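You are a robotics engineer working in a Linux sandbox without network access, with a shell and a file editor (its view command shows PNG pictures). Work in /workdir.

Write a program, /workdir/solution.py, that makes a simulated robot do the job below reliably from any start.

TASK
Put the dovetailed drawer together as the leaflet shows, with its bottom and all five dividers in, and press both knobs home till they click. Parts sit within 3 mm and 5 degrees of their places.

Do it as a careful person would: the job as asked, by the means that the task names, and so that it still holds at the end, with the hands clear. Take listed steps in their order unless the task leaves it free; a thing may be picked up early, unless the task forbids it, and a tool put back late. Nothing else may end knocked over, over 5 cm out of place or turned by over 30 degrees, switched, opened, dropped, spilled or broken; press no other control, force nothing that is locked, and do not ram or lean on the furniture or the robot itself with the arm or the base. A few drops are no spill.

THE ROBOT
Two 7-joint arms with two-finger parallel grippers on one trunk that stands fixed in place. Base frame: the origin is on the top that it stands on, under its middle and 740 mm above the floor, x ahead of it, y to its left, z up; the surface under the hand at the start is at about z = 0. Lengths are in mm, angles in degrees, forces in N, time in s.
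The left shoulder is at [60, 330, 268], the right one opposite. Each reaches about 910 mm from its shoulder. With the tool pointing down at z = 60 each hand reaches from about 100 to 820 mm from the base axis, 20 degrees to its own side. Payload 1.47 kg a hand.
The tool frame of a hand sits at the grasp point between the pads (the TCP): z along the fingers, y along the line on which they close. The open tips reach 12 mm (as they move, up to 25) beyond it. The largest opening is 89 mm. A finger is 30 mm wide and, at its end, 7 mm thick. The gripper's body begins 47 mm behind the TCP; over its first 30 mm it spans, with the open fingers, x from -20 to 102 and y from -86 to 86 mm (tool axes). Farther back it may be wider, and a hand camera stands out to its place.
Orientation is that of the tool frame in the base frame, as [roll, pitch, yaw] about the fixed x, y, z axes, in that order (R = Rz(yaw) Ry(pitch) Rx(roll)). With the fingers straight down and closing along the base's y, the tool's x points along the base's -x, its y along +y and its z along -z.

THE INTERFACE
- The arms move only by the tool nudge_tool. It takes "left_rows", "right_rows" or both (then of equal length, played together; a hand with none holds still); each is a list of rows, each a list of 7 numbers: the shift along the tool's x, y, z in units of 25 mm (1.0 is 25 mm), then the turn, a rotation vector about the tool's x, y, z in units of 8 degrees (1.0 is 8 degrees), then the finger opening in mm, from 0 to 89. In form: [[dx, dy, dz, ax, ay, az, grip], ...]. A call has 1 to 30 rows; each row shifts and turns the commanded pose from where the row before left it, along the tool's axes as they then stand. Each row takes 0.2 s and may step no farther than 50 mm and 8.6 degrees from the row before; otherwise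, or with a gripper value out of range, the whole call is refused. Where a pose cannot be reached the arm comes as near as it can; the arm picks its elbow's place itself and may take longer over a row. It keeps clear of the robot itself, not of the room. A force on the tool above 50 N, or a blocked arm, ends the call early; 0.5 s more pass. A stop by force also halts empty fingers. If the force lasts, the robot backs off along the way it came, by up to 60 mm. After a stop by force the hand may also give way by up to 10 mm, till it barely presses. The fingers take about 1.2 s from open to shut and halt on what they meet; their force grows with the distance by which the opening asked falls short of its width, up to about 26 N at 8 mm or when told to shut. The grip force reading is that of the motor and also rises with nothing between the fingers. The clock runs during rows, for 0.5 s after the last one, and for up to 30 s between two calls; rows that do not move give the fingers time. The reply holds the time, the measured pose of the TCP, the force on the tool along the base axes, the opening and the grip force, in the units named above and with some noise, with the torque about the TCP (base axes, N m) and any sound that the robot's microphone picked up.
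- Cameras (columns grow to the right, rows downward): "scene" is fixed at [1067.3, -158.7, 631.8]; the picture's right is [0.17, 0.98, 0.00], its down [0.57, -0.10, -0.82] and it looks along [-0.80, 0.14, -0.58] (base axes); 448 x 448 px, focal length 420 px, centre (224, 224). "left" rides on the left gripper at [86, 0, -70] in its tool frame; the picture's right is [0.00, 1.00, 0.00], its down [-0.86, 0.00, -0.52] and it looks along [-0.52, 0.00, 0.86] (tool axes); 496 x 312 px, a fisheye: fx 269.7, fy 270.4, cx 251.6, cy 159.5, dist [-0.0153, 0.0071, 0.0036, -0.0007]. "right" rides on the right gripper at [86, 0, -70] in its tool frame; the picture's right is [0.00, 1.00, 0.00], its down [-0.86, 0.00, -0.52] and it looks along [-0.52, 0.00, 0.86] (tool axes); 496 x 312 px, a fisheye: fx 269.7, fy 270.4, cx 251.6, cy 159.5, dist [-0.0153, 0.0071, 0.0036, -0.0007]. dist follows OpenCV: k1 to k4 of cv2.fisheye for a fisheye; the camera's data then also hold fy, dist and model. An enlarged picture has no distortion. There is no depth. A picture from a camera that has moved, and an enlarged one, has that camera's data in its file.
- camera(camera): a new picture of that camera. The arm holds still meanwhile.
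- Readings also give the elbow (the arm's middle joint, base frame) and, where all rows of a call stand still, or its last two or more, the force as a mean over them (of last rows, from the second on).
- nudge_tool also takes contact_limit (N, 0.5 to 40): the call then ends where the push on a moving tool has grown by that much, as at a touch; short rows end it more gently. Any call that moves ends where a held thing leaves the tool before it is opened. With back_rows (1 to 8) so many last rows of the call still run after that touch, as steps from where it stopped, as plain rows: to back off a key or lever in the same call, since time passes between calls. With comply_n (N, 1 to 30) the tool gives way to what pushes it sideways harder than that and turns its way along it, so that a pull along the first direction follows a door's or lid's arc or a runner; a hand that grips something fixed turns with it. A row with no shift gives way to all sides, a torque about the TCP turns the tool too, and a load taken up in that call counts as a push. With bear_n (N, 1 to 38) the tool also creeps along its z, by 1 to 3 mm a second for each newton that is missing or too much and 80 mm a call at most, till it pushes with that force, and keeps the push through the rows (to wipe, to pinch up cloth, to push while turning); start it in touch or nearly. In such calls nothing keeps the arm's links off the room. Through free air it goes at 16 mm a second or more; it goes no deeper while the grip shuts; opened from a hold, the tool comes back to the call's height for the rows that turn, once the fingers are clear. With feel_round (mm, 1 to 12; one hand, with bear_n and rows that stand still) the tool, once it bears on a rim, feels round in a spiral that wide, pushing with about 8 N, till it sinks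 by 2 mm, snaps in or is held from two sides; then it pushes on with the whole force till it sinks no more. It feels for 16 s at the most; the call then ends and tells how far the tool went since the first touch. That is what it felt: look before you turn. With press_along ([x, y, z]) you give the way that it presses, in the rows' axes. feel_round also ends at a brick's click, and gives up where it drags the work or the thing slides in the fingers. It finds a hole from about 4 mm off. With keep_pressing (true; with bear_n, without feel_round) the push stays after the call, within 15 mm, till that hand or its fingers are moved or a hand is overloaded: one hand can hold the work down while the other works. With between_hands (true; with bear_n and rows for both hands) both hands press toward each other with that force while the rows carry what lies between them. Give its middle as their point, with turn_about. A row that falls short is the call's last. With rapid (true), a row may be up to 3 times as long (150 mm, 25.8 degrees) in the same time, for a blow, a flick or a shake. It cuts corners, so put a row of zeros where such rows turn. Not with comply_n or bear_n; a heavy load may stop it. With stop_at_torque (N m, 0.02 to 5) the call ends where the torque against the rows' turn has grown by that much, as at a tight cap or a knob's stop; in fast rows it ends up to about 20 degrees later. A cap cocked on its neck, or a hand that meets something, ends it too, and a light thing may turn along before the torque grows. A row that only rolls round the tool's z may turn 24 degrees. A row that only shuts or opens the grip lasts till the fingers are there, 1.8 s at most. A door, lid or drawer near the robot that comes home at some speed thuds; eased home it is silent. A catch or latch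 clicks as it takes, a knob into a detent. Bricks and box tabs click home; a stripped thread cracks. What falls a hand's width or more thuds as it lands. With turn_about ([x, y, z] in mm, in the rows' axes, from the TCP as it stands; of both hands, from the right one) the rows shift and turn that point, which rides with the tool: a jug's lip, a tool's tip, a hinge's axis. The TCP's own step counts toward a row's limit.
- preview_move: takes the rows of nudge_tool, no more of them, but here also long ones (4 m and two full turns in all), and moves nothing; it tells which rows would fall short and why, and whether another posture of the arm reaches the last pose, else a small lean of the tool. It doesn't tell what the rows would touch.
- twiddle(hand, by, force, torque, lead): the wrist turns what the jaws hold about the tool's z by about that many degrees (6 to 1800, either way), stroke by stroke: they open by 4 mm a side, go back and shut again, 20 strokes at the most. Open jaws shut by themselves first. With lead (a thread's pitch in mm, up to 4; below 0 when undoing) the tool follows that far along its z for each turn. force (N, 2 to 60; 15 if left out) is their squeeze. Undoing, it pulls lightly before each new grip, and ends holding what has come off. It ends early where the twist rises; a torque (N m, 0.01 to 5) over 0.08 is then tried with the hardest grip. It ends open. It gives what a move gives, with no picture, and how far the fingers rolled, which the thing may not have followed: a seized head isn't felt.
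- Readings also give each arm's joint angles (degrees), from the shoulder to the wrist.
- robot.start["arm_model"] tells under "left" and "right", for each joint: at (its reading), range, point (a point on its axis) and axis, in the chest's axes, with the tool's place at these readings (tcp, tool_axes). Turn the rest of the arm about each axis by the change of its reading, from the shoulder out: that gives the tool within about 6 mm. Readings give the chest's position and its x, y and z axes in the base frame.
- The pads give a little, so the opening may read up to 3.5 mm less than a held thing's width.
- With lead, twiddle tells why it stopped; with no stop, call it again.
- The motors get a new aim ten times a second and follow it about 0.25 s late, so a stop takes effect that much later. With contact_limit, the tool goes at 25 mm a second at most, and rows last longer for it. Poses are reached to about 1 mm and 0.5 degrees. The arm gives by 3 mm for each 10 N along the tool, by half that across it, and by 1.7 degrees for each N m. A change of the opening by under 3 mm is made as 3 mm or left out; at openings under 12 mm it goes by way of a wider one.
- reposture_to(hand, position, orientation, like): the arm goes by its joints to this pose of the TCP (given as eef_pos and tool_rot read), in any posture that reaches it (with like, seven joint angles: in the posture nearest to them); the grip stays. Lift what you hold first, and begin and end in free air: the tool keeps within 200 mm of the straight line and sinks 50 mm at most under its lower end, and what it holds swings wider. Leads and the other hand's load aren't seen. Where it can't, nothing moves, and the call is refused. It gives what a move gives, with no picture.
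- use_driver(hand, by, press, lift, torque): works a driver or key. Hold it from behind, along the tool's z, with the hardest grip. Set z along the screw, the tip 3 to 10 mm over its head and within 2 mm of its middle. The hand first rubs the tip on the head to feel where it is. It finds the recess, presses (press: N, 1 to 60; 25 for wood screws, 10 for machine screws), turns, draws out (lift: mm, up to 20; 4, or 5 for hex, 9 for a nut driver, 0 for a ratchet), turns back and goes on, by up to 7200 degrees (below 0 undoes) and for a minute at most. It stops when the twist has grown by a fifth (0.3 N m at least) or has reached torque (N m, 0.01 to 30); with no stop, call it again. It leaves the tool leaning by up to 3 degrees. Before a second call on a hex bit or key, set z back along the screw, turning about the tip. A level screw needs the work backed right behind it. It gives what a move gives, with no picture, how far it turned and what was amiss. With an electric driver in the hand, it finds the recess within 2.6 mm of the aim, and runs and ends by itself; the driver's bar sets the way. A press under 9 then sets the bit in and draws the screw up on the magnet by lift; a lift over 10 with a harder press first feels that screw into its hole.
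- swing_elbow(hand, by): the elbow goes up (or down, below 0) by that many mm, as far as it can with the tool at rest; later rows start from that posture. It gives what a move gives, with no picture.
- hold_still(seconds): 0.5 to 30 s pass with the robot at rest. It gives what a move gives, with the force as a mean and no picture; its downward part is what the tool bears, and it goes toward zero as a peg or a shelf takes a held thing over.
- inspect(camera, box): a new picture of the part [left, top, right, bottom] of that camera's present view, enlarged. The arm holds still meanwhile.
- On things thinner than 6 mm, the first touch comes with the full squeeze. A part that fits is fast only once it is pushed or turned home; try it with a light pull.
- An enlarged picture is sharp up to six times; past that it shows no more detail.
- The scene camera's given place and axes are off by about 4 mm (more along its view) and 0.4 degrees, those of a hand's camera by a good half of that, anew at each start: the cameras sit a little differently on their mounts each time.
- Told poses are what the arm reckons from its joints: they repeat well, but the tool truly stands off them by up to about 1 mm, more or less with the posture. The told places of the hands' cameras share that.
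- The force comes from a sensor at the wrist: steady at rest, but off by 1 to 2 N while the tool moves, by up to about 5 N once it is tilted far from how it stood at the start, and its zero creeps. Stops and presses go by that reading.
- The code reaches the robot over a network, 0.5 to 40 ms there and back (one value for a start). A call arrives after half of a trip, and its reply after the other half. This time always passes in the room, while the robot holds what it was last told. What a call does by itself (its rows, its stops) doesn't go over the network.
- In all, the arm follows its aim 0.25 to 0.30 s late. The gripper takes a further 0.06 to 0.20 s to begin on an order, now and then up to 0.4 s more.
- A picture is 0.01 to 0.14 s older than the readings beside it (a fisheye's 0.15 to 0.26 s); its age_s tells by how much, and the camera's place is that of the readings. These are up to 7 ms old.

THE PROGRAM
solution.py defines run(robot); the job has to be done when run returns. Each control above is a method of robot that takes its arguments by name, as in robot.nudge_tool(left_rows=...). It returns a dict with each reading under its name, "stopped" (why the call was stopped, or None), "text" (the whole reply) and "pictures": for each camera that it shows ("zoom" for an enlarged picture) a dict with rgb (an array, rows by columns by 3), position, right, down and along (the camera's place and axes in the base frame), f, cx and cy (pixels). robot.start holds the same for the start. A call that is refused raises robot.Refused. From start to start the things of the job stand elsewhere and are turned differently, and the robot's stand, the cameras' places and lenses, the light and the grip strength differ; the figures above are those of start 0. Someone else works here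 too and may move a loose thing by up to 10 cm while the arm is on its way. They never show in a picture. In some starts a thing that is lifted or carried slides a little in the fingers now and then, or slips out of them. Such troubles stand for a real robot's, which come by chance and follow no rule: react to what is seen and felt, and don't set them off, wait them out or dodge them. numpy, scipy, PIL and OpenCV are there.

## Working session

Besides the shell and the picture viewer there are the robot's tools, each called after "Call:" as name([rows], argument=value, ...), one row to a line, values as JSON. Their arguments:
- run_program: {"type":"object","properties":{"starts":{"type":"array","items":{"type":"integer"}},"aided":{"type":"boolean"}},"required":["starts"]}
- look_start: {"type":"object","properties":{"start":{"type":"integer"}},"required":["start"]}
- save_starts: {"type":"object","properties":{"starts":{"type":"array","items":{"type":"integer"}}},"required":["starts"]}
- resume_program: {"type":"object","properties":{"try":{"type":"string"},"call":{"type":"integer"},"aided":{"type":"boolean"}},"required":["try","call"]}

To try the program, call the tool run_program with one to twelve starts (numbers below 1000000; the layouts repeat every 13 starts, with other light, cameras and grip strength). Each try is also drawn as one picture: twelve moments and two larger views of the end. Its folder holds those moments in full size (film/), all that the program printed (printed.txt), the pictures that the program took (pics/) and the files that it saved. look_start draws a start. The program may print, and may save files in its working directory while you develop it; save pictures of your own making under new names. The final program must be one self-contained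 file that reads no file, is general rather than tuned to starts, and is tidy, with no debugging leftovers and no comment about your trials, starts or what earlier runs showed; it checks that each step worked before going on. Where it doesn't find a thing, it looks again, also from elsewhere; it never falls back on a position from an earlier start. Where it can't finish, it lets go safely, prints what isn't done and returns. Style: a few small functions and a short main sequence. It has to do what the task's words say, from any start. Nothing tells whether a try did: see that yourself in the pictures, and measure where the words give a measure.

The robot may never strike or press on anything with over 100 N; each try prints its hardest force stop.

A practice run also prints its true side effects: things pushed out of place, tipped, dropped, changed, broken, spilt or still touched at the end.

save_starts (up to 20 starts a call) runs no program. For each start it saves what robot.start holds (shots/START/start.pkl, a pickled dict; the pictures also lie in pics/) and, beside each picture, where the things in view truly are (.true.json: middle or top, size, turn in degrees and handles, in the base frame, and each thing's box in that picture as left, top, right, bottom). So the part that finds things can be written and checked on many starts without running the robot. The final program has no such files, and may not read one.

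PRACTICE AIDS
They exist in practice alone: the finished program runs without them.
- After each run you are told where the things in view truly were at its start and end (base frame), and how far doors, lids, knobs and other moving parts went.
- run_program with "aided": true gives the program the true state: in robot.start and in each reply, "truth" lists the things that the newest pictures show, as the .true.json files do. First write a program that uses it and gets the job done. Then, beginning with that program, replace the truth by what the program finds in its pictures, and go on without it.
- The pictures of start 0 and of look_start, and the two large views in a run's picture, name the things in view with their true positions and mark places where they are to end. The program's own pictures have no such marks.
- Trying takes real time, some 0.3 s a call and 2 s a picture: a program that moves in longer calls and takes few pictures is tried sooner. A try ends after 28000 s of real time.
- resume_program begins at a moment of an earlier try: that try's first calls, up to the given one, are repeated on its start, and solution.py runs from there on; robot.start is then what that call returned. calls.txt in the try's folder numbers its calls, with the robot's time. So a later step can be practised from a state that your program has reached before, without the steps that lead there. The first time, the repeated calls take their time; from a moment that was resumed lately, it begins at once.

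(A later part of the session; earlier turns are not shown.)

```bash
cd /workdir; cat src/h_find.py src/i_job.py
```

```text
# ---------------------------------------------------------------- finding the parts

SURE = 0.5  # the share of its edges that has to be seen of a part
LOST = pose(x=-3000)
PITCH = 3
SPOTS = np.stack(np.meshgrid(np.arange(-150, 800, PITCH), np.arange(-650, 750, PITCH), 0, indexing="ij"), -1)[:, :, 0]


def ends(part, height=1, T=None):
    """Spots for enlarged pictures of the part's ends, at this share of its height."""
    T = part.world() if T is None else T
    if part.name == "knob":
        return [(apply(T, (15, 0, 0)), 60)]
    length, _, top = part.size
    return [(point, 60) for point in apply(T, [(x, 0, top * height) for x in (15 - length / 2, length / 2 - 15)])]


def wood_at(views, z, known):
    """A map of where wood is at the height z: there it shows in nearly all the views."""
    total, worst, count = np.zeros((3, *SPOTS.shape[:2]), np.float32)
    for view in views:
        wood = np.maximum(np.clip((view.warmth() - 0.12) / 0.3, 0, 1), view.picture["rgb"][..., 0] > 250)
        pixels = view.project((SPOTS + (0, 0, z)).reshape(-1, 3)).reshape(*total.shape, 2)
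        value = sample(wood.astype(np.float32), pixels)
        steep = norm(SPOTS - view.picture["position"], axis=2) < 1.6 * view.picture["position"][2]
        seen = view.inside(pixels) & steep & ~np.isnan(value)
        doubt = np.where(seen, (1 - value) ** 2, 0)
        total, worst, count = total + doubt, np.maximum(worst, doubt), count + seen
    wood = np.clip(1 - (total - 0.5 * worst * (count > 4)) / np.sqrt(count + 1) * 2, 0, 1) * np.minimum(count / 2, 1)
    for part in known:
        local = apply(inv(part.world()), SPOTS + (0, 0, z))
        for low, high in part.boxes:
            wood[((local > low - 6) & (local < high + 6)).all(-1)] = 0
    return wood


def bars(wood, length, width, count):
    """Poses of the strips in the map that are most like a lone bar of this size."""
    reach = int(np.hypot(length, width) / 2 / PITCH) + 10
    cells = np.moveaxis(np.indices((2 * reach + 1, 2 * reach + 1, 1))[..., 0] - reach, 0, -1) * PITCH
    scores, half = [], np.array([length, width]) / 2
    for yaw in range(0, 180, 3):
        x, y = (abs(apply(pose(rz=-yaw), cells)[..., :2]) - half).transpose(2, 0, 1)
        zones = ((x < -4) & (y < -1), 1), ((x < 0) & (abs(y - 12) < 3), -0.7), ((abs(x - 14) < 9) & (y < -1), -0.4)
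        scores.append(cv2.filter2D(wood, -1, sum(zone * weight / zone.sum() for zone, weight in zones)))
    best, yaws, found = np.max(scores, 0), np.argmax(scores, 0) * 3, []
    while len(found) < count and best.max() > 0.25:
        peak = np.unravel_index(np.argmax(best), best.shape)
        found.append(pose(*SPOTS[peak], rz=yaws[peak]))
        best[(abs(apply(inv(found[-1]), SPOTS)[..., :2]) < half + (0, 9)).all(-1)] = 0
    return found


def blobs(wood, count):
    """Poses of the patches in the map that are most like a lone thing of a knob's size."""
    score = ndimage.gaussian_filter(wood, 6 / PITCH) - 1.5 * ndimage.gaussian_filter(wood, 20 / PITCH)
    peaks = (score == ndimage.maximum_filter(score, 9)) & (score > 0.08)
    return [pose(*spot) for spot in SPOTS[peaks][np.argsort(-score[peaks])[:count]]]


def rests(part, fallen):
    """The ways in which the part may rest, as (pose, a height at which it shows as a bar, that bar's width)."""
    _, thickness, height = part.size
    if fallen:
        return [(pose(0, side * height / 2, thickness / 2, rx=side * 90), thickness, height) for side in (1, -1)]
    if part.name == "bottom":
        return [(pose(z=12 + height, rx=180), height, 10)]
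    return [(pose(z=12), height, 10) if thickness < 6 else (np.eye(4), height - 12, 10)]


def guesses(cell, views, part, fallen):
    """Where the part may be by the wood in the views, each as (level place, its pose on that place)."""
    known = [p for p in cell.parts if not p.rides(part)]
    if part.name == "knob":
        return [(T @ pose(rz=yaw), Knob.LYING) for T in blobs(wood_at(views, 12, known), 8) for yaw in range(0, 360, 45)]
    lead = next((p for p in cell.parts if p.parent is part), part)
    middle = apply(lead.local, lead.middle)
    ways = rests(part, fallen) if lead is part else [(pose(y=-middle[1]), middle[2] + lead.size[2] / 2 - 12, 10)]
    return [(T @ pose(rz=flip), rest) for rest, z, width in ways
            for T in bars(wood_at(views, z, known), lead.size[0], width, 5) for flip in (0, 180)]


Trial = namedtuple("Trial", "part local pivot share weight", defaults=[0, 0])


def try_out(cell, views, trial, search, rise=0):
    """Fit a part that is not yet found from a trial pose; rise is how unsure its height is."""
    part = trial.part
    part.local, part.pivot = trial.local, trial.pivot
    near = sorted(views, key=lambda view: norm(view.picture["position"] - trial.local[:3, 3]))[:8]
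    unsure = (4, 4, rise, 0, 0, 15) if part.name == "knob" else (5, 4, rise, 0, 0, 2)
    found = np.hstack(list(fit(near, cell.bodies, {part: unsure}, search).values()))
    local, part.local = raised(part.local, trial.local[2, 3] - part.local[2, 3]), LOST
    return trial._replace(local=local, share=share(found), weight=weight(found))


def locate(cell, parts, fallen=False, hunches=()):
    """Find these like parts in the wide views, and make sure of each from close by."""
    places = guesses(cell, cell.views, parts[0], fallen)
    trials = [Trial(part, T @ rest, rest) for part in parts for T, rest in places] + list(hunches)
    trials = [try_out(cell, cell.views, trial, 10) for trial in trials]
    for _ in range(3 + 2 * len(parts)):
        trials = [t for t in trials if t.part.local is LOST]
        best = max(trials, key=lambda t: t.share, default=None)
        if best is None or best.share < 0.25:
            break
        middle, yaw = apply(best.local, best.part.middle), yaw_of(best.local)
        here = [t for t in trials if norm(apply(t.local, t.part.middle) - middle) < 30]
        trials = [t for t in trials if not any(t is h for h in here)]
        arm = cell.gaze(cell.arms, middle, (yaw + 90, yaw - 90), (75, 55))
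        close = arm.look(*ends(best.part, T=best.local)) if arm else cell.views
        results = sorted((try_out(cell, close, t, 6, 3) for t in here), key=lambda t: -t.weight)
        results += [try_out(cell, close, results[0]._replace(part=p), 4, 3) for p in parts if p.local is LOST]
        print("LOCATE", best.part.name, middle[:2], round(best.share, 2), [f"{t.part.name[0]} {t.share:.2f} {t.weight:.0f}" for t in results[:3] + results[len(here):]])
        best = max(results, key=lambda t: t.weight)
        if best.share > (0.7 if best.part.name == "knob" else 0.6):
            best.part.local, best.part.pivot = best.local, best.pivot
            cell.close_views += close if arm else []


def calibrate(cell, boards):
    """Find how the cameras truly sit on the hands, from the same boards seen from many places."""
    free = {board: (2, 2, 0, 0, 0, 1) for board in boards if board.parent is None and board.local is not LOST}
    if free:
        free.update({arm.camera: (2.5, 2.5, 5, 0.3, 0.3, 0.3) for arm in cell.arms})
        fit(cell.views + cell.close_views, cell.bodies, free, 6)


# ---------------------------------------------------------------- the drawer and where to build it

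TILT = 40


class Kit:
    """The parts of the drawer, each with its seat in the drawer."""

    def __init__(self):
        self.drawer = Body("drawer", (232, 18, 62), local=LOST)
        self.front, self.back = make_front(), make_back()
        self.sides = [make_side("left side", -1), make_side("right side", 1)]
        self.rack, (self.bottom, *self.dividers) = make_rack()
        self.knobs = [Knob(), Knob()]
        self.boards = [self.front, *self.sides, self.back]
        self.parts = self.boards + [self.rack, self.bottom] + self.dividers + self.knobs
        seats = [pose(y=-9)] + [pose(x, SIDE_Y, rz=90) for x in (-SIDE_X, SIDE_X)] + [pose(0, BACK_Y, 12), None]
        seats += [pose(0, 0, 10, rx=-90)] + [pose(0, y, 12) for y in LONG_Y]
        seats += [pose(SHORT_X[k], np.mean(LONG_Y), 12, rz=90) for k in (1, 0, 2)]
        seats += [pose(x, -35.5, HOLE_Z, rz=90) for x in (-HOLE_X, HOLE_X)]
        for part, seat in zip(self.parts, seats):
            part.seat = seat
            part.local = LOST if part.parent is None else part.local


def grasps(part):
    """Tool poses on the part with which it can be set in; the end of a board that lies under the camera stays in view."""
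    if part.name == "knob":
        return holds(part)[:1]
    length, _, height = part.size
    shift = 0 if part.name == "front" else max(0, length / 2 - 76)
    depth = {"front": 31, "long divider": 18, "short divider": 18}.get(part.name, 22)
    flips = (0,) if "side" in part.name else (0, 180)
    return [pose(rz=flip) @ pose(-shift, 0, height + 25 - depth) @ DOWN for flip in flips]


def holds(part):
    """Tool poses on the part with which it can be taken from above, as it now stands or lies."""
    if part.name == "knob":
        return [inv(Knob.LYING) @ pose(z=12.9, ry=lean, rz=flip) @ pose(shift, 0, height) @ DOWN for flip in (0, 180)
                for lean, shift, height in ((0, -3, 14.6), (25, -8, 16), (-25, 8, 16), (45, -8, 16), (-45, 8, 16))]
    length, thickness, height = part.size
    found = grasps(part) + [pose(z=height, rx=180) @ grasp for grasp in grasps(part)]
    for end, face, flip in product((-1, 1), (90, -90), (0, 180)) if height < 80 else ():
        over = max(tip_reach(height) + 0.7 - thickness / 2, 18)
        found.append(pose(end * (length / 2 - 18), 0, height / 2, rx=face) @ pose(z=over, rz=flip) @ DOWN)
    return [hold for hold in found if (part.world() @ hold)[2, 2] < -0.68]


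def span(part, hold):
    """The part's width between the fingers."""
    return part.size[1 if abs(hold[1, 1]) > 0.7 else 2]


def seats(part):
    """The poses in the drawer that are equally right for the part."""
    alike = part.name not in ("front", "left side", "right side", "knob")
    return [part.seat, part.seat @ pose(rz=180)] if alike else [part.seat]


def tilted(site, angle):
    """The drawer's pose when it is tipped over the outer lower edge of its front."""
    return site @ pose(y=-18) @ pose(rx=angle) @ pose(y=18)


def backing(x):
    """The pose of the shut fingers that stand behind the back."""
    return pose(x, BACK_Y + 22, 43, rz=-90) @ DOWN


def pressing(knob, before):
    """The pose of the shut fingers that stand so far before the head of a seated knob."""
    return knob.seat @ pose(-24.5 - before, 0, 12) @ DOWN


def way_in(site, part, seat, grasp):
    """The tool's poses from the part's seat outward."""
    if part.name == "bottom":
        return [tilted(site, TILT) @ pose(y=y) @ seat @ grasp for y in (0, 160)] + [
            tilted(site, TILT) @ pose(0, 175, 50) @ seat @ grasp]
    T = site @ seat @ grasp
    if part.name == "knob":
        out = site @ pose(y=-25) @ seat @ grasp
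        return [T, out, raised(out, 110)]
    return [T, raised(T, 130)]


def way_up(part, hold):
    """The tool's poses from a hold to where it is free of the part, and the opening for that way."""
    T = part.world() @ hold
    return [T, T @ pose(z=-40 if part.name == "bottom" else -130)], span(part, hold) + (12 if part.name == "knob" else 18)


def helping(site, part, kit):
    """The ways in which the other hand can hold the drawer meanwhile, each as (poses, opening)."""
    if part.name == "bottom":
        holds = [kit.front.seat @ grasp for grasp in grasps(kit.front)]
        return [([tilted(site, TILT) @ T, site @ T, raised(site @ T, 130)], 36) for T in holds]
    if part.name == "knob":
        T = site @ backing(part.seat[0, 3])
        return [([T, raised(T, 130)], 0)]
    return []


def ways_to_pick(cell, part, bodies):
    """The usable holds of the part where it is, as (cost, arm, hold)."""
    others = [b for b in bodies if b is not part]
    picks = [(arm.plan(*way_up(part, hold), bodies=others, other_q=arm.other.home)[0], arm, hold)
             for arm in cell.arms for hold in holds(part)]
    return sorted((pick for pick in picks if pick[0] < HOPELESS), key=lambda pick: pick[0])


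Way = namedtuple("Way", "cost picker hold arm grasp seat aid", defaults=[None] * 6)


def best_way(cell, kit, site, part, bodies, picks):
    """The cheapest way to bring the part to its seat; where the picker's hold won't do, the other hand takes over."""
    best = Way(HOPELESS)
    for (pick_cost, picker, hold), grasp in product(picks, grasps(part)):
        direct = np.less(gap(hold, grasp), (25, 12)).all()
        if pick_cost + 2 > best.cost or not direct and (part.name == "knob" or hold[:3, 2] @ grasp[:3, 2] > 0.5):
            continue
        arm = picker if direct else picker.other
        aids = [(*arm.other.plan(poses, opening, bodies=bodies, other_q=arm.home), poses)
                for poses, opening in helping(site, part, kit)] or [(0, [arm.other.home], None)]
        aid_cost, aid_path, aid = min(aids, key=lambda a: a[0])
        for seat in seats(part) if pick_cost + aid_cost < best.cost else ():
            cost, _ = arm.plan(way_in(site, part, seat, grasp), part.size[1] + 6, bodies=bodies, other_q=aid_path[0])
            best = min(best, Way(pick_cost + aid_cost + cost, picker, hold, arm, grasp, seat, aid), key=lambda w: w.cost)
    return best


def free_room(cell, bodies):
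    """A map of the distance to the table's edge, or to the nearest thing on it."""
    ground = cell.ground
    free = ground.table & (ground.height < 20) & ~ground.under(bodies, 5)
    return ground.CELL * (ndimage.distance_transform_edt(free) - ndimage.distance_transform_edt(~free))


def choose_site(cell, kit):
    """A free place for the drawer at which the arms can do every step."""
    fixed = [cell.stand, cell.top, kit.rack]
    standing = [p for p in kit.parts if p is not kit.front and p not in kit.knobs]
    patch = lambda xs, ys: np.array([(x, y, 0) for x in xs for y in ys], float)
    foot, ahead = patch(np.linspace(-112, 112, 9), np.linspace(-18, 146, 7)), patch((-70, -35, 0, 35, 70), (-70, -45, 165))
    now, later = free_room(cell, standing), free_room(cell, [kit.rack])
    middles, ranked = patch(range(100, 600, 20), range(-400, 420, 20)), []
    for yaw in range(0, 360, 15):
        turn = pose(rz=yaw) @ pose(y=-64)
        room = cell.ground.at(now, middles[:, None] + apply(turn, foot)).min(1)
        spare = cell.ground.at(later, middles[:, None] + apply(turn, ahead)).min(1)
        knobs = sum((abs(apply(inv(turn), k.world()[:3, 3] - middles)[:, :2] - (0, 45)) < (145, 135)).all(1) for k in kit.knobs)
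        wrists = [middles[:, None] + apply(turn, [(0, -s * 250 + 100, 0)]) for s in (1, -1)]
        reach = [[abs(norm(w[:, 0, :2] - arm.chain.point[0, :2], axis=1) - 330) for arm in cell.arms] for w in wrists]
        strain = np.minimum(reach[0][0] + reach[1][1], reach[0][1] + reach[1][0])
        cost = np.maximum(35 - room, 0) / 4 + np.maximum(15 - spare, 0) / 5 + 2 * knobs + strain / 80
        ranked += [(c, pose(*m) @ turn) for c, m in zip(cost[room > 10], middles[room > 10])]
    checks = [kit.bottom, kit.knobs[0], kit.knobs[1], *kit.sides, kit.back, kit.dividers[0], kit.dividers[-1], kit.front]
    scene = {p: fixed + (standing if p in kit.boards[:3] else kit.dividers if p is kit.bottom else []) for p in checks}
    picks = {p: ways_to_pick(cell, p, fixed) for p in checks if p not in kit.knobs}
    picks.update({k: [(0, arm, grasps(k)[0]) for arm in cell.arms] for k in kit.knobs})
    best, tried = (np.inf, None), []
    for cost, site in sorted(ranked, key=lambda entry: entry[0]):
        if len(tried) == 14 or cost + 8 > best[0]:
            break
        if all(gap(site, T)[0] > 50 or gap(site, T)[1] > 25 for T in tried):
            tried.append(site)
            for part in checks:
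                if cost < best[0] and picks[part]:
                    others = [b for b in scene[part] if b is not part]
                    cost += best_way(cell, kit, site, part, others, picks[part]).cost - picks[part][0][0]
            best = min(best, (cost, site), key=lambda entry: entry[0])
    if best[1] is None:
        raise Trouble("there is no room to build the drawer")
    return best[1]


def take_stock(cell, kit):
    """Survey the table, and find the drawer and every part that is not in it."""
    holders = [body for body in (kit.drawer, kit.rack) if any(part.parent is body for part in kit.parts)]
    groups = [[body] for body in holders] + [[kit.front], [kit.back], kit.sides, [kit.bottom], kit.dividers[:2],
                                             kit.dividers[2:], kit.knobs]
    groups = [loose for group in groups if (loose := [part for part in group if part.parent is None])]
    hunches = [Trial(part, part.local, part.pivot) for group in groups for part in group if part.local is not LOST]
    for hunch in hunches:
        hunch.part.local = LOST
    cell.parts = kit.parts
    cell.survey()
    for fallen, group in product((False, True), groups):
        lost = [part for part in group if part.local is LOST]
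        if lost:
            locate(cell, lost, fallen, [hunch for hunch in hunches if hunch.part in lost])
            if lost[0] in (kit.front, *kit.sides) and not hunches:
                calibrate(cell, kit.boards + [kit.rack])
    cell.ground = Ground(cell.room, cell.views, kit.parts)
```

```bash
cd /workdir; cat src/j_hands.py src/k_fit.py
```

```text
# ---------------------------------------------------------------- handling

def in_hand(part):
    """How unsure the pose of a part between the fingers is."""
    return (1.5, 0.7, 1.5, 0, 4, 2) if part.name == "knob" else (2, 1, 2, 0.3, 1, 0.3)


def spot(arm, part, search):
    """Measure where a loose part stands."""
    unsure = {"knob": (3, 3, 0.7, 0, 0, 10), "bottom": (3, 1.5, 0.7, 3, 0, 1)}.get(part.name, (3, 3, 0.7, 0.3, 0, 1.5))
    before, upright = part.local, part.world()[2, 2]
    if refit(arm.look(*ends(part, (1 + upright) / 2)), arm.cell.bodies, {part: unsure}, search)[part] < SURE:
        part.local = before
        raise Trouble(f"the {part.name} is not where it was")


def close_on(arm, part, hold):
    """Go the last way in to a hold, and shut the fingers on the part."""
    T = part.world() @ hold
    arm.move(T @ pose(z=-30))
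    if not arm.move(T, step=3, contact_limit=5) and gap(T, arm.hand.local)[0] > 3:
        raise Trouble(f"the fingers meet something on their way to the {part.name}")
    offset = arm.steer(T, along=T[:3, 2])
    arm.move(grip=0, wait=1)
    if abs(arm.opening - span(part, hold)) > 3.5:
        raise Trouble(f"the fingers have missed the {part.name}")
    return offset


def take(arm, part):
    """Note that the part is now between the fingers, which have centred it."""
    part.attach(arm.hand)
    across = part.local[:3, 1 + np.argmax(abs(part.local[1, 1:3]))]
    square = np.eye(4)
    square[:3, :3] = Rotation.align_vectors([(0, np.sign(across[1]), 0)], [across])[0].as_matrix()
    part.local = pose(y=-apply(square @ part.local, part.middle)[1]) @ square @ part.local
    part.pivot, arm.held = pose(z=-14) @ part.local, part


def let_go(arm, parent=None):
    part, arm.held = arm.held, None
    part.attach(parent)
    part.pivot = Knob.LYING if part.name == "knob" else pose(72, 0, -10) if "side" in part.name and parent else np.eye(4)
    arm.move(grip=arm.opening + 12, wait=1)


def pick(arm, part, hold):
    """Take the part and lift it."""
    way, opening = way_up(part, hold)
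    arm.move(grip=opening, wait=1)
    arm.cell.go(arm, way, opening)
    spot(arm, part, 8)
    arm.move(part.world() @ hold @ pose(z=-36))
    spot(arm, part, 4)
    close_on(arm, part, hold)
    take(arm, part)
    clear = arm.aim @ inv(way[0]) @ way[1]
    if not (arm.move(arm.aim @ pose(z=-25), step=6) and arm.move(clear)):
        raise Trouble(f"the {part.name} does not come up")


def put_down(arm, goal):
    """Stand the held part on the table."""
    part = arm.held
    grasp = inv(part.local)
    arm.cell.go(arm, [goal @ grasp, raised(goal @ grasp, 130)], part.size[1] + 12)
    refit(arm.look(*ends(part)), arm.cell.bodies, {part: in_hand(part)}, 6)
    T = goal @ inv(part.local)
    arm.move(raised(T, 130), raised(T, 12))
    if arm.move(raised(T, -10), step=1.2, contact_limit=3):
        raise Trouble(f"the {part.name} did not meet the table")
    let_go(arm)
    part.local = goal @ pose(*(inv(goal) @ part.local)[:2, 3])
    arm.move(raised(arm.aim, 130))
    spot(arm, part, 6)


def meeting(giver, grasp):
    """The posture in which the giver best offers its part for this grasp of the other hand."""
    part, taker, best = giver.held, giver.other, (HOPELESS, None)
    inward = -90 * np.sign(giver.chain.point[0, 1])
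    for place, turn, dip, roll in product(((400, 0, 300), (330, 0, 400), (470, 0, 380)), (0, 35, -35), (0, 45), range(0, 360, 90)):
        T = pose(*place, rz=inward + turn) @ pose(ry=90 + dip) @ pose(rz=roll) @ pose(*-(part.local @ grasp)[:3, 3] / 2)
        U = T @ part.local @ grasp
        if best[0] > 3 and U[1, 2] * inward < 0 and U[2, 2] < 0.1:
            cost, path = giver.plan([T, T @ pose(z=-70)], giver.opening + 12, other_q=taker.home)
            if cost < best[0]:
                cost += taker.plan([U, U @ pose(z=-70)], part.size[1] + 18, other_q=path[0])[0]
                best = min(best, (cost, path[0]), key=lambda entry: entry[0])
    if best[1] is None:
        raise Trouble(f"the hands cannot meet with the {part.name}")
    return best[1]


def hand_over(giver, grasp):
    """Pass the held part to the other hand."""
    part, taker, cell = giver.held, giver.other, giver.cell
    giver.swing(meeting(giver, grasp))
    opening = part.size[1] + 18
    taker.move(grip=opening, wait=1)
    cell.go(taker, [part.world() @ grasp @ pose(z=z) for z in (0, -70)], opening)
    for back, search in ((70, 8), (36, 4)):
        taker.move(part.world() @ grasp @ pose(z=-back))
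        refit(taker.look(*ends(part)), cell.bodies, {part: (2, 2, 2, 0.5, 1, 0.5)}, search)
    close_on(taker, part, grasp)
    let_go(giver)
    take(taker, part)
    giver.move(giver.aim @ pose(z=-70))


# ---------------------------------------------------------------- fitting a part into the drawer

def entry(part):
    """The shift from its seat at which the part is just clear of the drawer."""
    return np.array({"bottom": (0, 147, 0), "knob": (0, -15, 0)}.get(part.name, (0, 0, 66 - part.seat[2, 3])))


def guide(kit, part, y):
    """The drawer's pose as it counts for the part at this distance from the front: the sides may splay or sag."""
    if part in kit.sides + kit.knobs:
        return kit.drawer.world()
    frames, y = [side.world() @ inv(side.seat) for side in kit.sides], np.clip(y, 0, 144)
    a, b = (apply(T, (x, y, 10)) for T, x in zip(frames, (-SIDE_X, SIDE_X)))
    weights = (1, np.inf) if part.name in ("bottom", "short divider") else (np.inf, 1)
    T = pose(*(a + b) / 2)
    T[:3, :3] = Rotation.align_vectors([b - a, frames[0][:3, 1] + frames[1][:3, 1]], np.eye(3)[:2], weights)[0].as_matrix()
    return T @ pose(0, -y, -10)


def misfit(kit, part, seat):
    """How far each corner of the part is from its place; the corners that a side carries count from that side."""
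    places, carriers = apply(seat, part.corners()), [side.world() @ inv(side.seat) for side in kit.sides]
    frames = [kit.drawer.world()] * 2 if part in kit.sides + kit.knobs else carriers
    return np.where(places[:, :1] < 0, *[apply(inv(T) @ part.world(), part.corners()) for T in frames]) - places


def sight(arm, kit, search, spots=(), loose=None):
    """Measure the drawer, and a held or loose part, in the same pictures; with the other hand's too if it looks on."""
    tipped, views = kit.drawer.parent is not None, arm.look(*spots)
    free = {kit.drawer: (1.5, 1.5, 1.5, 0.7, 0.4, 0.5) if tipped else (1.5, 1.5, 0.7, 0, 0, 0.5)}
    if arm.other.watching:
        free[arm.other.witness] = 1.5, 1.5, 1.5, 0.3, 0.3, 0.3
        views += arm.other.look(*spots, camera=arm.other.witness)
    for side in kit.sides:
        if side.parent is kit.drawer:
            free[side] = (0, 0, 0.7, 0.3, 1, 0.7) if tipped else (0, 0, 0, 0, 0, 0.2 if kit.back.parent is kit.drawer else 0.7)
    if loose:
        free[loose] = (2, 0.3, 0.3, 0, 1, 1) if loose in kit.knobs else (0.5, 0.5, 2, 0, 1, 0.3)
    if arm.held:
        free[arm.held] = in_hand(arm.held)
    seen = refit(views, arm.cell.bodies, free, search)
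    if max(seen.get(board, 0) for board in kit.boards if board.parent is kit.drawer) < SURE:
        raise Trouble("the drawer is not where it was")
    if loose and seen[loose] < SURE:
        loose.attach(None)
        raise Trouble(f"the {loose.name} is not in its seat")


class Insertion:
    """The line along which the held part goes into its seat; places on it count in mm before the seat."""

    def __init__(self, arm, kit, seat):
        self.arm, self.kit, self.seat, self.part = arm, kit, seat, arm.held
        self.start = norm(entry(self.part))
        self.out, self.offset = entry(self.part) / self.start, np.eye(4)

    def place(self, before):
        T = pose(*self.out * before) @ self.seat
        return guide(self.kit, self.part, T[1, 3]) @ T

    def left(self):
        return (self.part.world() - self.place(0))[:3, 3] @ self.kit.drawer.world()[:3, :3] @ self.out

    def line_up(self):
        """Stand the part just before the entry, by what the cameras see of both."""
        for search in (4, 0, 0):
            sight(self.arm, self.kit, search, ends(self.part, 0))
            lead = apply(self.part.local, (29, 0, 0) if self.part in self.kit.knobs else (0, 0, 0))
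            T = self.place(self.start) @ inv(self.part.local)
            change = norm(apply(T, lead) - apply(self.arm.hand.local, lead))
            self.offset = self.arm.steer(T, lead, self.kit.drawer.world()[:3, :3] @ self.out)
            if change < 1.5 and not search:
                break

    def go(self, before, step, **options):
        return self.arm.move(self.offset @ self.place(before) @ inv(self.part.local), step=step, **options)

    def feel(self):
        """Bear lightly where the part has caught, and go from side to side. Returns whether it has sunk."""
        caught = self.left()
        for along, width in ((0, 1.6), (0, 2.4), (1, 2.4), (0, 3.2)):
            T = self.arm.aim
            self.arm.move(T @ pose(along, width), T @ pose(-along, -width), T, step=0.45, bear_n=3)
            print("FEEL", round(caught, 1), round(self.left(), 1), self.arm.force)
            if self.left() < caught - 2:
                return True
        return False

    def push(self):
        """Go on to the seat, and look. Returns whether the part got there."""
        knob = self.part in self.kit.knobs
        for _ in range(3):
            self.go(-2 if knob else -7, 0.7 if knob else 1.2, contact_limit=3 if knob else 5)
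            print("LEFT", self.part.name, round(self.left(), 1), self.arm.force)
            sight(self.arm, self.kit, 4, ends(self.part))
            print("LEFT", self.part.name, round(self.left(), 1), misfit(self.kit, self.part, self.seat)[[0, 3, 4, 7]].ravel())
            if self.left() < 3:
                return self.part is not self.kit.bottom or abs(misfit(self.kit, self.part, self.seat)[:, 2]).max() < 3.5
            if not (knob or self.feel()):
                break
        return False

    def slide_home(self):
        """Bring the part into its seat and let go of it; where it catches, back out and line it up afresh."""
        for _ in range(3):
            self.line_up()
            if self.push():
                let_go(self.arm, self.kit.drawer)
                return self.assume_home()
            self.go(self.start, 4)
        self.go(self.start + 20, 10)
        raise Trouble(f"the {self.part.name} does not go in")

    def assume_home(self):
        self.part.local = inv(self.kit.drawer.world()) @ self.place(0)

    def make_sure(self):
        """Look whether the board that was let go is home; where an end stands out, press it with the shut fingers."""
        arm, part = self.arm, self.part
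        arm.move(arm.aim @ pose(z=-60), step=10)
        above = arm.aim
        for _ in range(4):
            sight(arm, self.kit, 4, ends(part), part)
            proud = misfit(self.kit, part, self.seat) @ self.out
            print("PROUD", part.name, proud[[1, 5]])
            if proud.max() < 2.2:
                return self.assume_home()
            flip = 0 if above[:3, 0] @ part.world()[:3, 0] < 0 else 180
            T = part.world() @ pose(0.55 * part.corners()[np.argmax(proud), 0], 0, part.size[2] + 25, rz=flip) @ DOWN
            arm.move(T @ pose(z=-8), grip=0, wait=4)
            arm.move(T @ pose(z=proud.max() + 6), step=1.2, contact_limit=12)
            arm.move(T @ pose(z=-8), above)
            self.assume_home()
        part.attach(None)
        raise Trouble(f"the {part.name} does not go home")
```

```bash
cd /workdir; cat src/l_steps.py; cat dev/trace.py; cat dev/lg.sh; cat dev/smoke.py
```

```text
# ---------------------------------------------------------------- the steps of the leaflet

def fetch(cell, kit, part):
    """Get the part into a hand that can bring it to its seat."""
    def plan():
        bodies = [b for b in cell.bodies if b is not part]
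        picks = [(0, arm, inv(part.local)) for arm in cell.arms if arm.held is part] or ways_to_pick(cell, part, bodies)
        return best_way(cell, kit, kit.drawer.world(), part, bodies, picks)

    if part.world()[0, 3] < -2000 or kit.drawer.local is LOST:
        raise Trouble(f"the {'drawer' if kit.drawer.local is LOST else part.name} is not to be seen")
    way = plan()
    if way.cost > 30 and part in kit.knobs and part.parent is None:
        relay(cell, kit, part)
        way = plan()
    if way.arm is None:
        raise Trouble(f"no arm can bring the {part.name} to its place")
    if not way.picker.held:
        pick(way.picker, part, way.hold)
    if way.picker is not way.arm:
        hand_over(way.picker, way.grasp)
    return way


def free_places(cell, kit, part, arm):
    """Places on the table with room for the part, handy for this arm, and the bodies that are in the way there."""
    site = Body("site", boxes=[((-116, -75, 0), (116, 150, 62))], local=kit.drawer.world())
    others = [p for p in cell.parts if p is not part] + [site]
    spots = cell.ground.SPOTS[::4, ::4].reshape(-1, 3)
    lack = np.maximum(part.size[0] / 2 + 30 - cell.ground.at(free_room(cell, others), spots), 0)
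    order = np.argsort(10 * lack + norm(spots - (380, 0.4 * arm.chain.point[0, 1], 0), axis=1))
    places = [pose(*spot, rz=yaw_of(site.local) + 90 + yaw) for spot in spots[order[:8]] for yaw in (0, 60, -60)]
    return places, others + [cell.stand, cell.top]


def relay(cell, kit, knob):
    """Lay a knob at a free spot from which it can be taken to its hole."""
    upright = grasps(knob)[0]
    user = best_way(cell, kit, kit.drawer.world(), knob, [cell.stand, cell.top], [(0, arm, upright) for arm in cell.arms]).arm
    places, bodies = free_places(cell, kit, knob, user or cell.arms[0])
    picks, best = ways_to_pick(cell, knob, bodies[:-3] + bodies[-2:])[:3], (HOPELESS, None, None, None)
    for goal in (place @ Knob.LYING for place in places):
        cost = lambda arm, hold: arm.plan([goal @ hold, raised(goal @ hold, 130)], 37, bodies=bodies, other_q=arm.other.home)[0]
        if user and picks and best[0] > 5 + picks[0][0] and (later := cost(user, upright)) < 10:
            best = min([best] + [(later + now + cost(arm, hold), arm, hold, goal) for now, arm, hold in picks], key=lambda b: b[0])
    _, arm, hold, goal = best
    if arm is None:
        raise Trouble("a knob lies where no arm can take it")
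    pick(arm, knob, hold)
    put_down(arm, goal)


def set_aside(cell, kit, arm):
    """Put the held part down at a free spot."""
    part = arm.held
    places, bodies = free_places(cell, kit, part, arm)
    level = raised(DOWN, -apply(DOWN @ part.local, part.corners())[:, 2].min())
    T = min((place @ level for place in places), key=lambda T: arm.plan([T, raised(T, 130)], arm.opening + 12, bodies=bodies)[0])
    put_down(arm, T @ part.local)


def stand_front(cell, kit, front):
    if front.local is not LOST and front.parent is None:
        kit.drawer.local = choose_site(cell, kit)
        for knob in kit.knobs:
            if (abs(apply(inv(kit.drawer.local), knob.world()[:3, 3])[:2] - (0, 45)) < (145, 135)).all():
                relay(cell, kit, knob)
    put_down(fetch(cell, kit, front).arm, kit.drawer.world() @ front.seat)
    kit.drawer.local = front.world() @ inv(front.seat)
    front.attach(kit.drawer)


def approach(cell, kit, part):
    """Fetch a part, bring it near its seat and let the other hand's camera look on. Returns its line of insertion."""
    way, site = fetch(cell, kit, part), kit.drawer.world()
    cell.go(way.arm, way_in(site, part, way.seat, inv(part.local)), part.size[1] + 6)
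    sight(way.arm, kit, 6)
    line = Insertion(way.arm, kit, way.seat)
    line.go(line.start + 12, 30)
    T = line.place(0)
    if part in kit.knobs:
        cell.watch(way.arm, apply(T, (10, 0, 0)), (yaw_of(T) - 75, yaw_of(T) + 75))
    else:
        cell.watch(way.arm, T[:3, 3] * (1, 1, 0) + (0, 0, 65), (yaw_of(T) + 90, yaw_of(T) - 90))
    return line


def drop_in(cell, kit, part):
    line = approach(cell, kit, part)
    line.slide_home()
    line.make_sure()
    line.arm.move(raised(line.arm.aim, 70))


@contextmanager
def tipped_up(holder, kit, grasp):
    """Hold the drawer by its front with its rear raised, so that a hand can come level with the grooves."""
    sight(holder, kit, 5)
    site, offset = kit.drawer.world(), close_on(holder, kit.front, grasp)
    kit.drawer.attach(holder.hand)
    holder.watching, holder.held, holder.witness.local = True, kit.drawer, np.eye(4)
    arc = [offset @ tilted(site, angle) @ kit.front.seat @ grasp for angle in range(0, TILT + 1, 2)]
    try:
        if not holder.move(*arc):
            raise Trouble("the drawer cannot be tipped")
        for side in kit.sides:
            side.local = side.local @ inv(side.pivot) @ pose(ry=2) @ side.pivot
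        yield
    finally:
        holder.other.move(holder.other.aim @ pose(z=-15), raised(holder.other.aim @ pose(z=-15), 60))
        holder.move(*[T for T in arc[::-1] if gap(T, arc[0])[1] < gap(holder.aim, arc[0])[1] + 1])
        holder.watching, holder.held, kit.drawer.parent, kit.drawer.local = False, None, None, site
        for side in kit.sides:
            side.local = side.seat
        holder.move(grip=32, wait=1)
        holder.move(raised(holder.aim, 130))


def slide_in_bottom(cell, kit, bottom):
    way, site = fetch(cell, kit, bottom), kit.drawer.world()
    arm, holder = way.arm, way.arm.other
    cell.go(arm, way_in(site, bottom, way.seat, inv(bottom.local)), 12)
    holder.move(grip=36, wait=1)
    cell.go(holder, way.aid, 36)
    with tipped_up(holder, kit, inv(site @ kit.front.seat) @ way.aid[1]):
        for search in (6, 3):
            sight(arm, kit, search, [(apply(side.world(), (76, 0, 25)), 80) for side in kit.sides])
        line = Insertion(arm, kit, way.seat)
        line.go(line.start + 12, 30)
        line.slide_home()
        line.make_sure()
    bottom.local = way.seat
    sight(holder, kit, 5)


def set_knob(cell, kit, knob):
    line = approach(cell, kit, knob)
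    line.slide_home()
    out = pose(*-25 * knob.world()[:3, 0]) @ line.arm.aim
    line.arm.move(out, raised(out, 110))


def brace(arm, kit, T):
    """Stand the shut fingers at this pose behind the back."""
    site = kit.drawer.world()
    arm.cell.go(arm, [site @ T, raised(site @ T, 130)], 0)
    sight(arm, kit, 4)
    T = kit.drawer.world() @ T
    arm.move(raised(T, 60) @ pose(x=4))
    if not arm.move(T @ pose(x=4), step=4, contact_limit=6):
        raise Trouble("there is no room behind the drawer")
    arm.move(T)


def press_knob(cell, kit, knob):
    """Press the knob home with one hand's shut fingers against the other's."""
    site, bodies = kit.drawer.world(), [b for b in cell.bodies if b is not knob]
    arm = best_way(cell, kit, site, knob, bodies, [(0, a, grasps(knob)[0]) for a in cell.arms]).arm or cell.arms[0]
    for hand in cell.arms:
        hand.move(grip=0, wait=1)
    brace(arm.other, kit, backing(knob.seat[0, 3]))
    cell.go(arm, [site @ pressing(knob, 0), site @ pressing(knob, 14), raised(site @ pressing(knob, 14), 110)], 0, alone=False)
    sight(arm, kit, 5, ends(knob), knob)
    site, arm.heard = kit.drawer.world(), ""
    arm.move(site @ pressing(knob, 14))
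    for force in (24, 38):
        arm.move(site @ pressing(knob, -25), step=1.5, contact_limit=force)
        print("KNOB", force, arm.heard, (inv(site @ pressing(knob, 0)) @ arm.hand.local)[:3, 3], arm.force, arm.other.force)
        if "snap" in arm.heard or "click" in arm.heard:
            break
    arm.move(site @ pressing(knob, 14), step=4)
    arm.other.move(arm.other.aim @ pose(x=5), raised(arm.other.aim @ pose(x=5), 130))
    arm.move(raised(arm.aim, 70))
    knob.local = knob.seat
    sight(arm, kit, 5, ends(knob), knob)
    print("PROUD knob", misfit(kit, knob, knob.seat).mean(0))
    if misfit(kit, knob, knob.seat)[:, 1].mean() < -2.5:
        raise Trouble("a knob does not go home")
    knob.pressed, knob.local = True, knob.seat
    arm.move(raised(arm.aim, 60))


# ---------------------------------------------------------------- the job

def leaflet(kit):
    """The steps in their order, each with its part."""
    return ([(stand_front, kit.front)] + [(drop_in, side) for side in kit.sides] + [(slide_in_bottom, kit.bottom)]
            + [(drop_in, part) for part in [kit.back] + kit.dividers] + [(set_knob, knob) for knob in kit.knobs])


def assemble(cell, kit):
    """Do the steps that are still to be done."""
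    for step, part in leaflet(kit):
        if part.parent is not kit.drawer:
            step(cell, kit, part)
        if part in kit.knobs and not part.pressed:
            press_knob(cell, kit, part)


def stand_clear(cell):
    """Draw both hands back from the work, and rest the arms."""
    for arm in sorted(cell.arms, key=lambda arm: arm.held is not None):
        if not arm.held and arm.grip < arm.opening - 3:
            arm.move(grip=min(arm.opening + 12, 89), wait=1)
        if arm.aim[2, 3] < 170 or arm.aim[2, 2] > -0.5:
            arm.move(arm.aim @ pose(z=-100), step=15)
    for arm in sorted(cell.arms, key=lambda arm: -arm.aim[2, 3]):
        cell.rest(arm)


def prepare(cell, kit, setbacks):
    """Make ready for another go: a held part gets a few tries, else everything is looked for afresh."""
    if setbacks:
        stand_clear(cell)
    for arm in cell.arms:
        if arm.held and arm.held is not kit.bottom and setbacks[-3:] == [arm.held] * 3:
            set_aside(cell, kit, arm)
    if not any(arm.held for arm in cell.arms):
        take_stock(cell, kit)


def finish(cell, kit):
    """Put down what is still held, take the hands clear and say what is not done."""
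    for _ in range(3):
        try:
            stand_clear(cell)
            for arm in (arm for arm in cell.arms if arm.held):
                set_aside(cell, kit, arm)
                cell.rest(arm)
            break
        except (Trouble, cell.robot.Refused) as trouble:
            print(f"Setback: {trouble}.")
    missing = [p.name for _, p in leaflet(kit) if p.parent is not kit.drawer or p in kit.knobs and not p.pressed]
    print(f"Not done: {', '.join(missing)}." if missing else "The drawer is together, and both knobs are home.")


def run(robot):
    cell, kit, setbacks = Cell(robot), Kit(), []
    while len(setbacks) < 10:
        try:
            prepare(cell, kit, setbacks)
            assemble(cell, kit)
            break
        except (Trouble, robot.Refused) as trouble:
            print(f"Setback: {trouble}.")
            setbacks.append(cell.arms[0].held or cell.arms[1].held)
    finish(cell, kit)


# ---- development tracing
import pickle, time, traceback, builtins
np.set_printoptions(precision=1, suppress=True, linewidth=200)
def six(T): return np.r_[T[:3,3],angles_of(T)]
class Spy:
    def __init__(s,robot,n=0): s.r=robot; s.n=n; s.start=robot.start; s.Refused=robot.Refused; s.seen=[]; s.last=s.start; s.t=0
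    def __getattr__(s,tool):
        def f(**a):
            s.n+=1
            try: r=getattr(s.r,tool)(**a)
            except s.Refused as e: s.n-=1; log('REFUSED',tool,e,np.array(a.get('like',0)),np.array(s.last[a.get('hand','left')+'_joint angles'])); raise
            s.t=r.get('time',s.t); s.last=r if 'time' in r else s.last
            for k,p in (r.get('pictures') or {}).items(): p['file']=f'{s.n:03d}_{k}'
            if r.get('truth') and tool=='camera': s.seen=r['truth']
            if tool in('nudge_tool','reposture_to'):
                h=a.get('hand') or ('left' if 'left_rows' in a else 'right')
                extra={k:v for k,v in r.items() if 'sound' in k or 'heard' in k}
                rows=a.get(h+'_rows',[])
                log(f"   {tool[:5]} {h[0]} n{len(rows)} lim{a.get('contact_limit')} pos {np.array(r[h+'_eef_pos'])} rot {np.array(r[h+'_tool_rot'])} F {np.array(r[h+'_ft_force'])} M {r[h+'_ft_torque']} o {r[h+'_opening']}",r['stopped'] or '',extra or '',[l for l in r['text'].split('\n') if not l.startswith(('time','left_','right_','chest','left joints','right joints'))] or '')
            return r
        return f
LOG=open('log.txt','w'); FITS=[]; DEV={}
def log(*a): builtins.print(DEV['spy'].n,f"{DEV['spy'].t:.0f}s",*a,file=LOG,flush=True)
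def say(*a): log(*a); builtins.print(*a)
def print(*a): (say if str(a[0]).startswith(('Setback','Not done','The drawer')) else log)(*a,*([f"@{DEV['spy'].n}"] if str(a[0]).startswith('Setback') else []))
def everything(): return DEV['kit'].parts+[DEV['kit'].drawer]+[x for a in DEV['cell'].arms for x in(a.hand,a.camera,a.witness)]
def snapshot():
    B=everything(); return [(b.local,None if b.parent is None else B.index(b.parent),b.pivot,b.boxes) for b in B]
TRUE={'front':'oak drawer front','left side':'left drawer side','right side':'right drawer side','back':'drawer back','bottom':'plywood drawer bottom','knob':'walnut knob'}
def versus(b):
    ts=[t for t in getattr(DEV['spy'],'seen',[]) if t['name']==TRUE.get(b.name,b.name)]
    if not ts: return ''
    W=b.world(); c=apply(W,(11,0,0) if b.name=='knob' else b.middle); t=min(ts,key=lambda t:norm(c-t['centre']))
    return f"err {W[:3,:3].T@(c-t['centre'])} yaw {(yaw_of(W)-t['yaw']+45)%90-45:.1f} tilt {t['tilt']}"
_fit=fit
def fit(views,bodies,free,search=0,shown=None):
    if not DEV.get('on'): return _fit(views,bodies,free,search,shown)
    B=everything(); before=snapshot(); old={b:b.local for b in free}; r=_fit(views,bodies,free,search,shown)
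    FITS.append(dict(views=[({k:v for k,v in w.picture.items() if k!='rgb'},B.index(w.camera),{B.index(h):T for h,T in w.hands.items()}) for w in views],before=before,after=snapshot(),free={B.index(b):u for b,u in free.items()},search=search,n=DEV['spy'].n))
    log(f'FIT#{len(FITS)-1}',len(views),'views;',*[f'{b.name}: moved {six(b.pivot@inv(old[b])@b.local@inv(b.pivot))};' for b in free])
    for b,v in r.items(): log(f'       {b.name} {share(v):.2f}',versus(b))
    return r
def traced(name):
    f=globals()[name]
    def g(*a,**k):
        tag=[x.name for x in a if isinstance(x,(Body,Arm))]
        if name in STEPS:
            DEV['on']=True; c=DEV['cell']
            pickle.dump(dict(n=DEV['spy'].n,bodies=snapshot(),arms=[(x.aim,x.grip,x.mount,x.home,x.camera.table_tones) for x in c.arms],pressed=[k.pressed for k in DEV['kit'].knobs]),open(f"state_{DEV['spy'].n}.pkl",'wb'))
            if not DEV.get('g'): DEV['g']=1; pickle.dump({k:v.astype(np.float32) if v.dtype==float else v for k,v in c.ground.__dict__.items()},open('ground.pkl','wb'))
        if name=='take_stock': DEV['on']=False; DEV['g']=0
        log('>>',name,*tag); r=f(*a,**k); log('<<',name,*tag,r if isinstance(r,(bool,np.bool_)) else ''); return r
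    globals()[name]=g
STEPS=[n for n in('stand_front','drop_in','slide_in_bottom','set_knob','press_knob') if n in globals()]
for _n in STEPS+[n for n in('take_stock','choose_site','pick','put_down','hand_over','meeting','relay','set_aside','stand_clear','finish') if n in globals()]: traced(_n)
_Cell,_Kit,_run=Cell,Kit,run
def Cell(r): DEV['cell']=_Cell(r); return DEV['cell']
def Kit(): DEV['kit']=_Kit(); return DEV['kit']
def resumed(robot):
    cell,kit=Cell(robot),Kit(); cell.parts=kit.parts; D=f'/workdir/runs/{RESUME[0]}'
    S=pickle.load(open(f'{D}/state_{RESUME[1]}.pkl','rb')); B=everything()
    for b,(T,p,pv,bx) in zip(B,S['bodies']): b.local,b.parent,b.pivot=T,None if p is None else B[p],pv
    for a,s in zip(cell.arms,S['arms']): a.aim,a.grip,a.mount,a.home,a.camera.table_tones=s
    cell.ground.__dict__.update({k:v.astype(float) if v.dtype==np.float32 else v for k,v in pickle.load(open(D+'/ground.pkl','rb')).items()})
    for k,p in zip(kit.knobs,S.get('pressed',(0,0))): k.pressed=p
    for b in B:
        if b.local[0,3]<-2900: b.local=LOST
    cell.call('hold_still',seconds=0.5)
    _p=prepare; globals().update(Cell=lambda r:cell,Kit=lambda:kit,prepare=lambda c,k,s:s and _p(c,k,s)); _run(robot)
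def run(robot):
    DEV['spy']=Spy(robot)
    if 'RESUME' in globals(): DEV['spy'].start=DEV['spy'].last=pickle.load(open(f'/workdir/runs/{RESUME[0]}/start.pkl','rb')); DEV['spy'].n=RESUME[1]
    pickle.dump(DEV['spy'].start,open('start.pkl','wb'))
    try: (resumed if 'RESUME' in globals() else _run)(DEV['spy'])
    except Exception as e: say('ENDED',DEV['spy'].n,repr(e)); log(traceback.format_exc())
    c=DEV['cell']; pickle.dump(FITS,open('fits.pkl','wb'))
    pickle.dump([({k:v for k,v in w.picture.items() if k!='rgb'},w.camera.parent.name,{b.name:T for b,T in w.hands.items()},np.packbits(w.own)) for w in c.views],open('views.pkl','wb'))
    builtins.print('calls',DEV['spy'].n,'t',DEV['spy'].t)
#!/bin/bash
# lg.sh run from to [pattern] : log lines between two call numbers, shortened
awk -v a=$2 -v b=$3 '$1+0>=a && $1+0<=b' /workdir/runs/$1/log.txt | grep -E "${4:-.}" | sed -E 's/the force on the tool changed by as much as was asked.*/TOUCH/; s/ limNone//; s/ +/ /g; s/\[ /[/g; s/ views;/v/; s/moved //g; s/stopped in row/@/' | cut -c1-${W:-210}
"""smoke.py start: runs the built solution against a kinematic stand-in, with the stock taken from the cache"""
import os,sys; os.environ['OPENBLAS_NUM_THREADS']='1'
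S=int(sys.argv[1]); os.makedirs(f'/tmp/smoke{S}',exist_ok=True); os.chdir(f'/tmp/smoke{S}')
import pickle
exec(compile(open('/workdir/solution.py').read(),'/workdir/solution.py','exec'))
exec(open('/workdir/dev/fake.py').read())
D=f'/workdir/runs/014_start{S}'; st=pickle.load(open(D+'/start.pkl','rb'))
class F(Fake):
    def nudge_tool(s,left_rows=None,right_rows=None,**k):
        c=DEV['cell']; s.r['stopped']=None; s.r['text']=''; s.r['heard']=''
        for arm,rows in zip(c.arms,(left_rows,right_rows)):
            if not rows: continue
            if k.get('contact_limit')==3 and len(rows)>10:
                rows=rows[:-9]; s.r['stopped']='touch'
            if k.get('contact_limit',0)>25: s.r['heard']='click'
            Fake.nudge_tool(s,**{arm.name+'_rows':rows})
            T=pose(*s.r[arm.name+'_eef_pos'],*s.r[arm.name+'_tool_rot']); tip=apply(T,(0,0,22 ))
            for p in c.parts:
                if p.name!='rack' and any(((apply(inv(p.world()),tip)>lo-3)&(apply(inv(p.world()),tip)<hi+3)).all() for lo,hi in p.boxes): s.r[arm.name+'_opening']=max(rows[-1][6],span(p,inv(p.world())@T))
            if arm.held: s.r[arm.name+'_opening']=max(rows[-1][6],span(arm.held,inv(arm.held.local)) if arm.held.size else 18)
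        return s.r
    def hold_still(s,seconds): s.r['stopped']=None; return s.r
    def reposture_to(s,**k): s.r['stopped']=None; return Fake.reposture_to(s,**k)
    def camera(s,camera):
        a=[a for a in DEV['cell'].arms if a.name==camera][0]; T=a.hand.local@a.mount
        p=dict(s.start['pictures'][camera],position=T[:3,3],right=T[:3,0],down=T[:3,1],along=T[:3,2]); return dict(pictures={camera:p,'zoom':p})
    def inspect(s,camera,box): return s.camera(camera)
def take_stock(c,kit):
    A={a.name:a for a in c.arms}; c.parts=kit.parts
    c.views=[View(p,A[h].camera,{A[n].hand:T for n,T in H.items()}) for p,h,H in pickle.load(open(D+'/views.pkl','rb'))]
    for v in c.views: v.prepare([c.stand]+[a.hand for a in c.arms],[(p[:3],p[3]) for a in c.arms for p in a.tubes[:4]])
    for p,T in zip(kit.parts+[a.camera for a in c.arms],pickle.load(open(f'/tmp/stock_014_{S}.pkl','rb'))):
        if p is not kit.bottom: p.local=T
    c.ground=Ground(c.room,c.views,kit.parts)
    for a in c.arms: c.robot.r.set(a.name,a.home); a.read(c.robot.r.r); a.aim=a.hand.local
def _fit(views,bodies,free,search=0,shown=None): return {b:np.ones(50,bool) for b in (shown or [b for b in bodies if any(b.rides(f) for f in free) and len(b.points)])}
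_bw=best_way
def best_way(cell,kit,site,part,bodies,picks):
    w=_bw(cell,kit,site,part,bodies,picks)
    if DEV.get('on'): builtins.print(f'{part.name[:9]}:{w.cost:.0f}{w.picker.name[0] if w.arm else ""}{w.arm.name[0] if w.arm else ""}',end=' ')
    return w
_w=_Cell.watch
def watch(s,arm,*a): _w(s,arm,*a); builtins.print('' if arm.other.watching else 'NOWATCH',end='')
_Cell.watch=watch
import time; t0=time.time()
run(F(st)); builtins.print(S,'site',six(DEV['kit'].drawer.world()),f'{time.time()-t0:.0f}s'); os.system('grep -A30 Traceback log.txt | tail -12')
```

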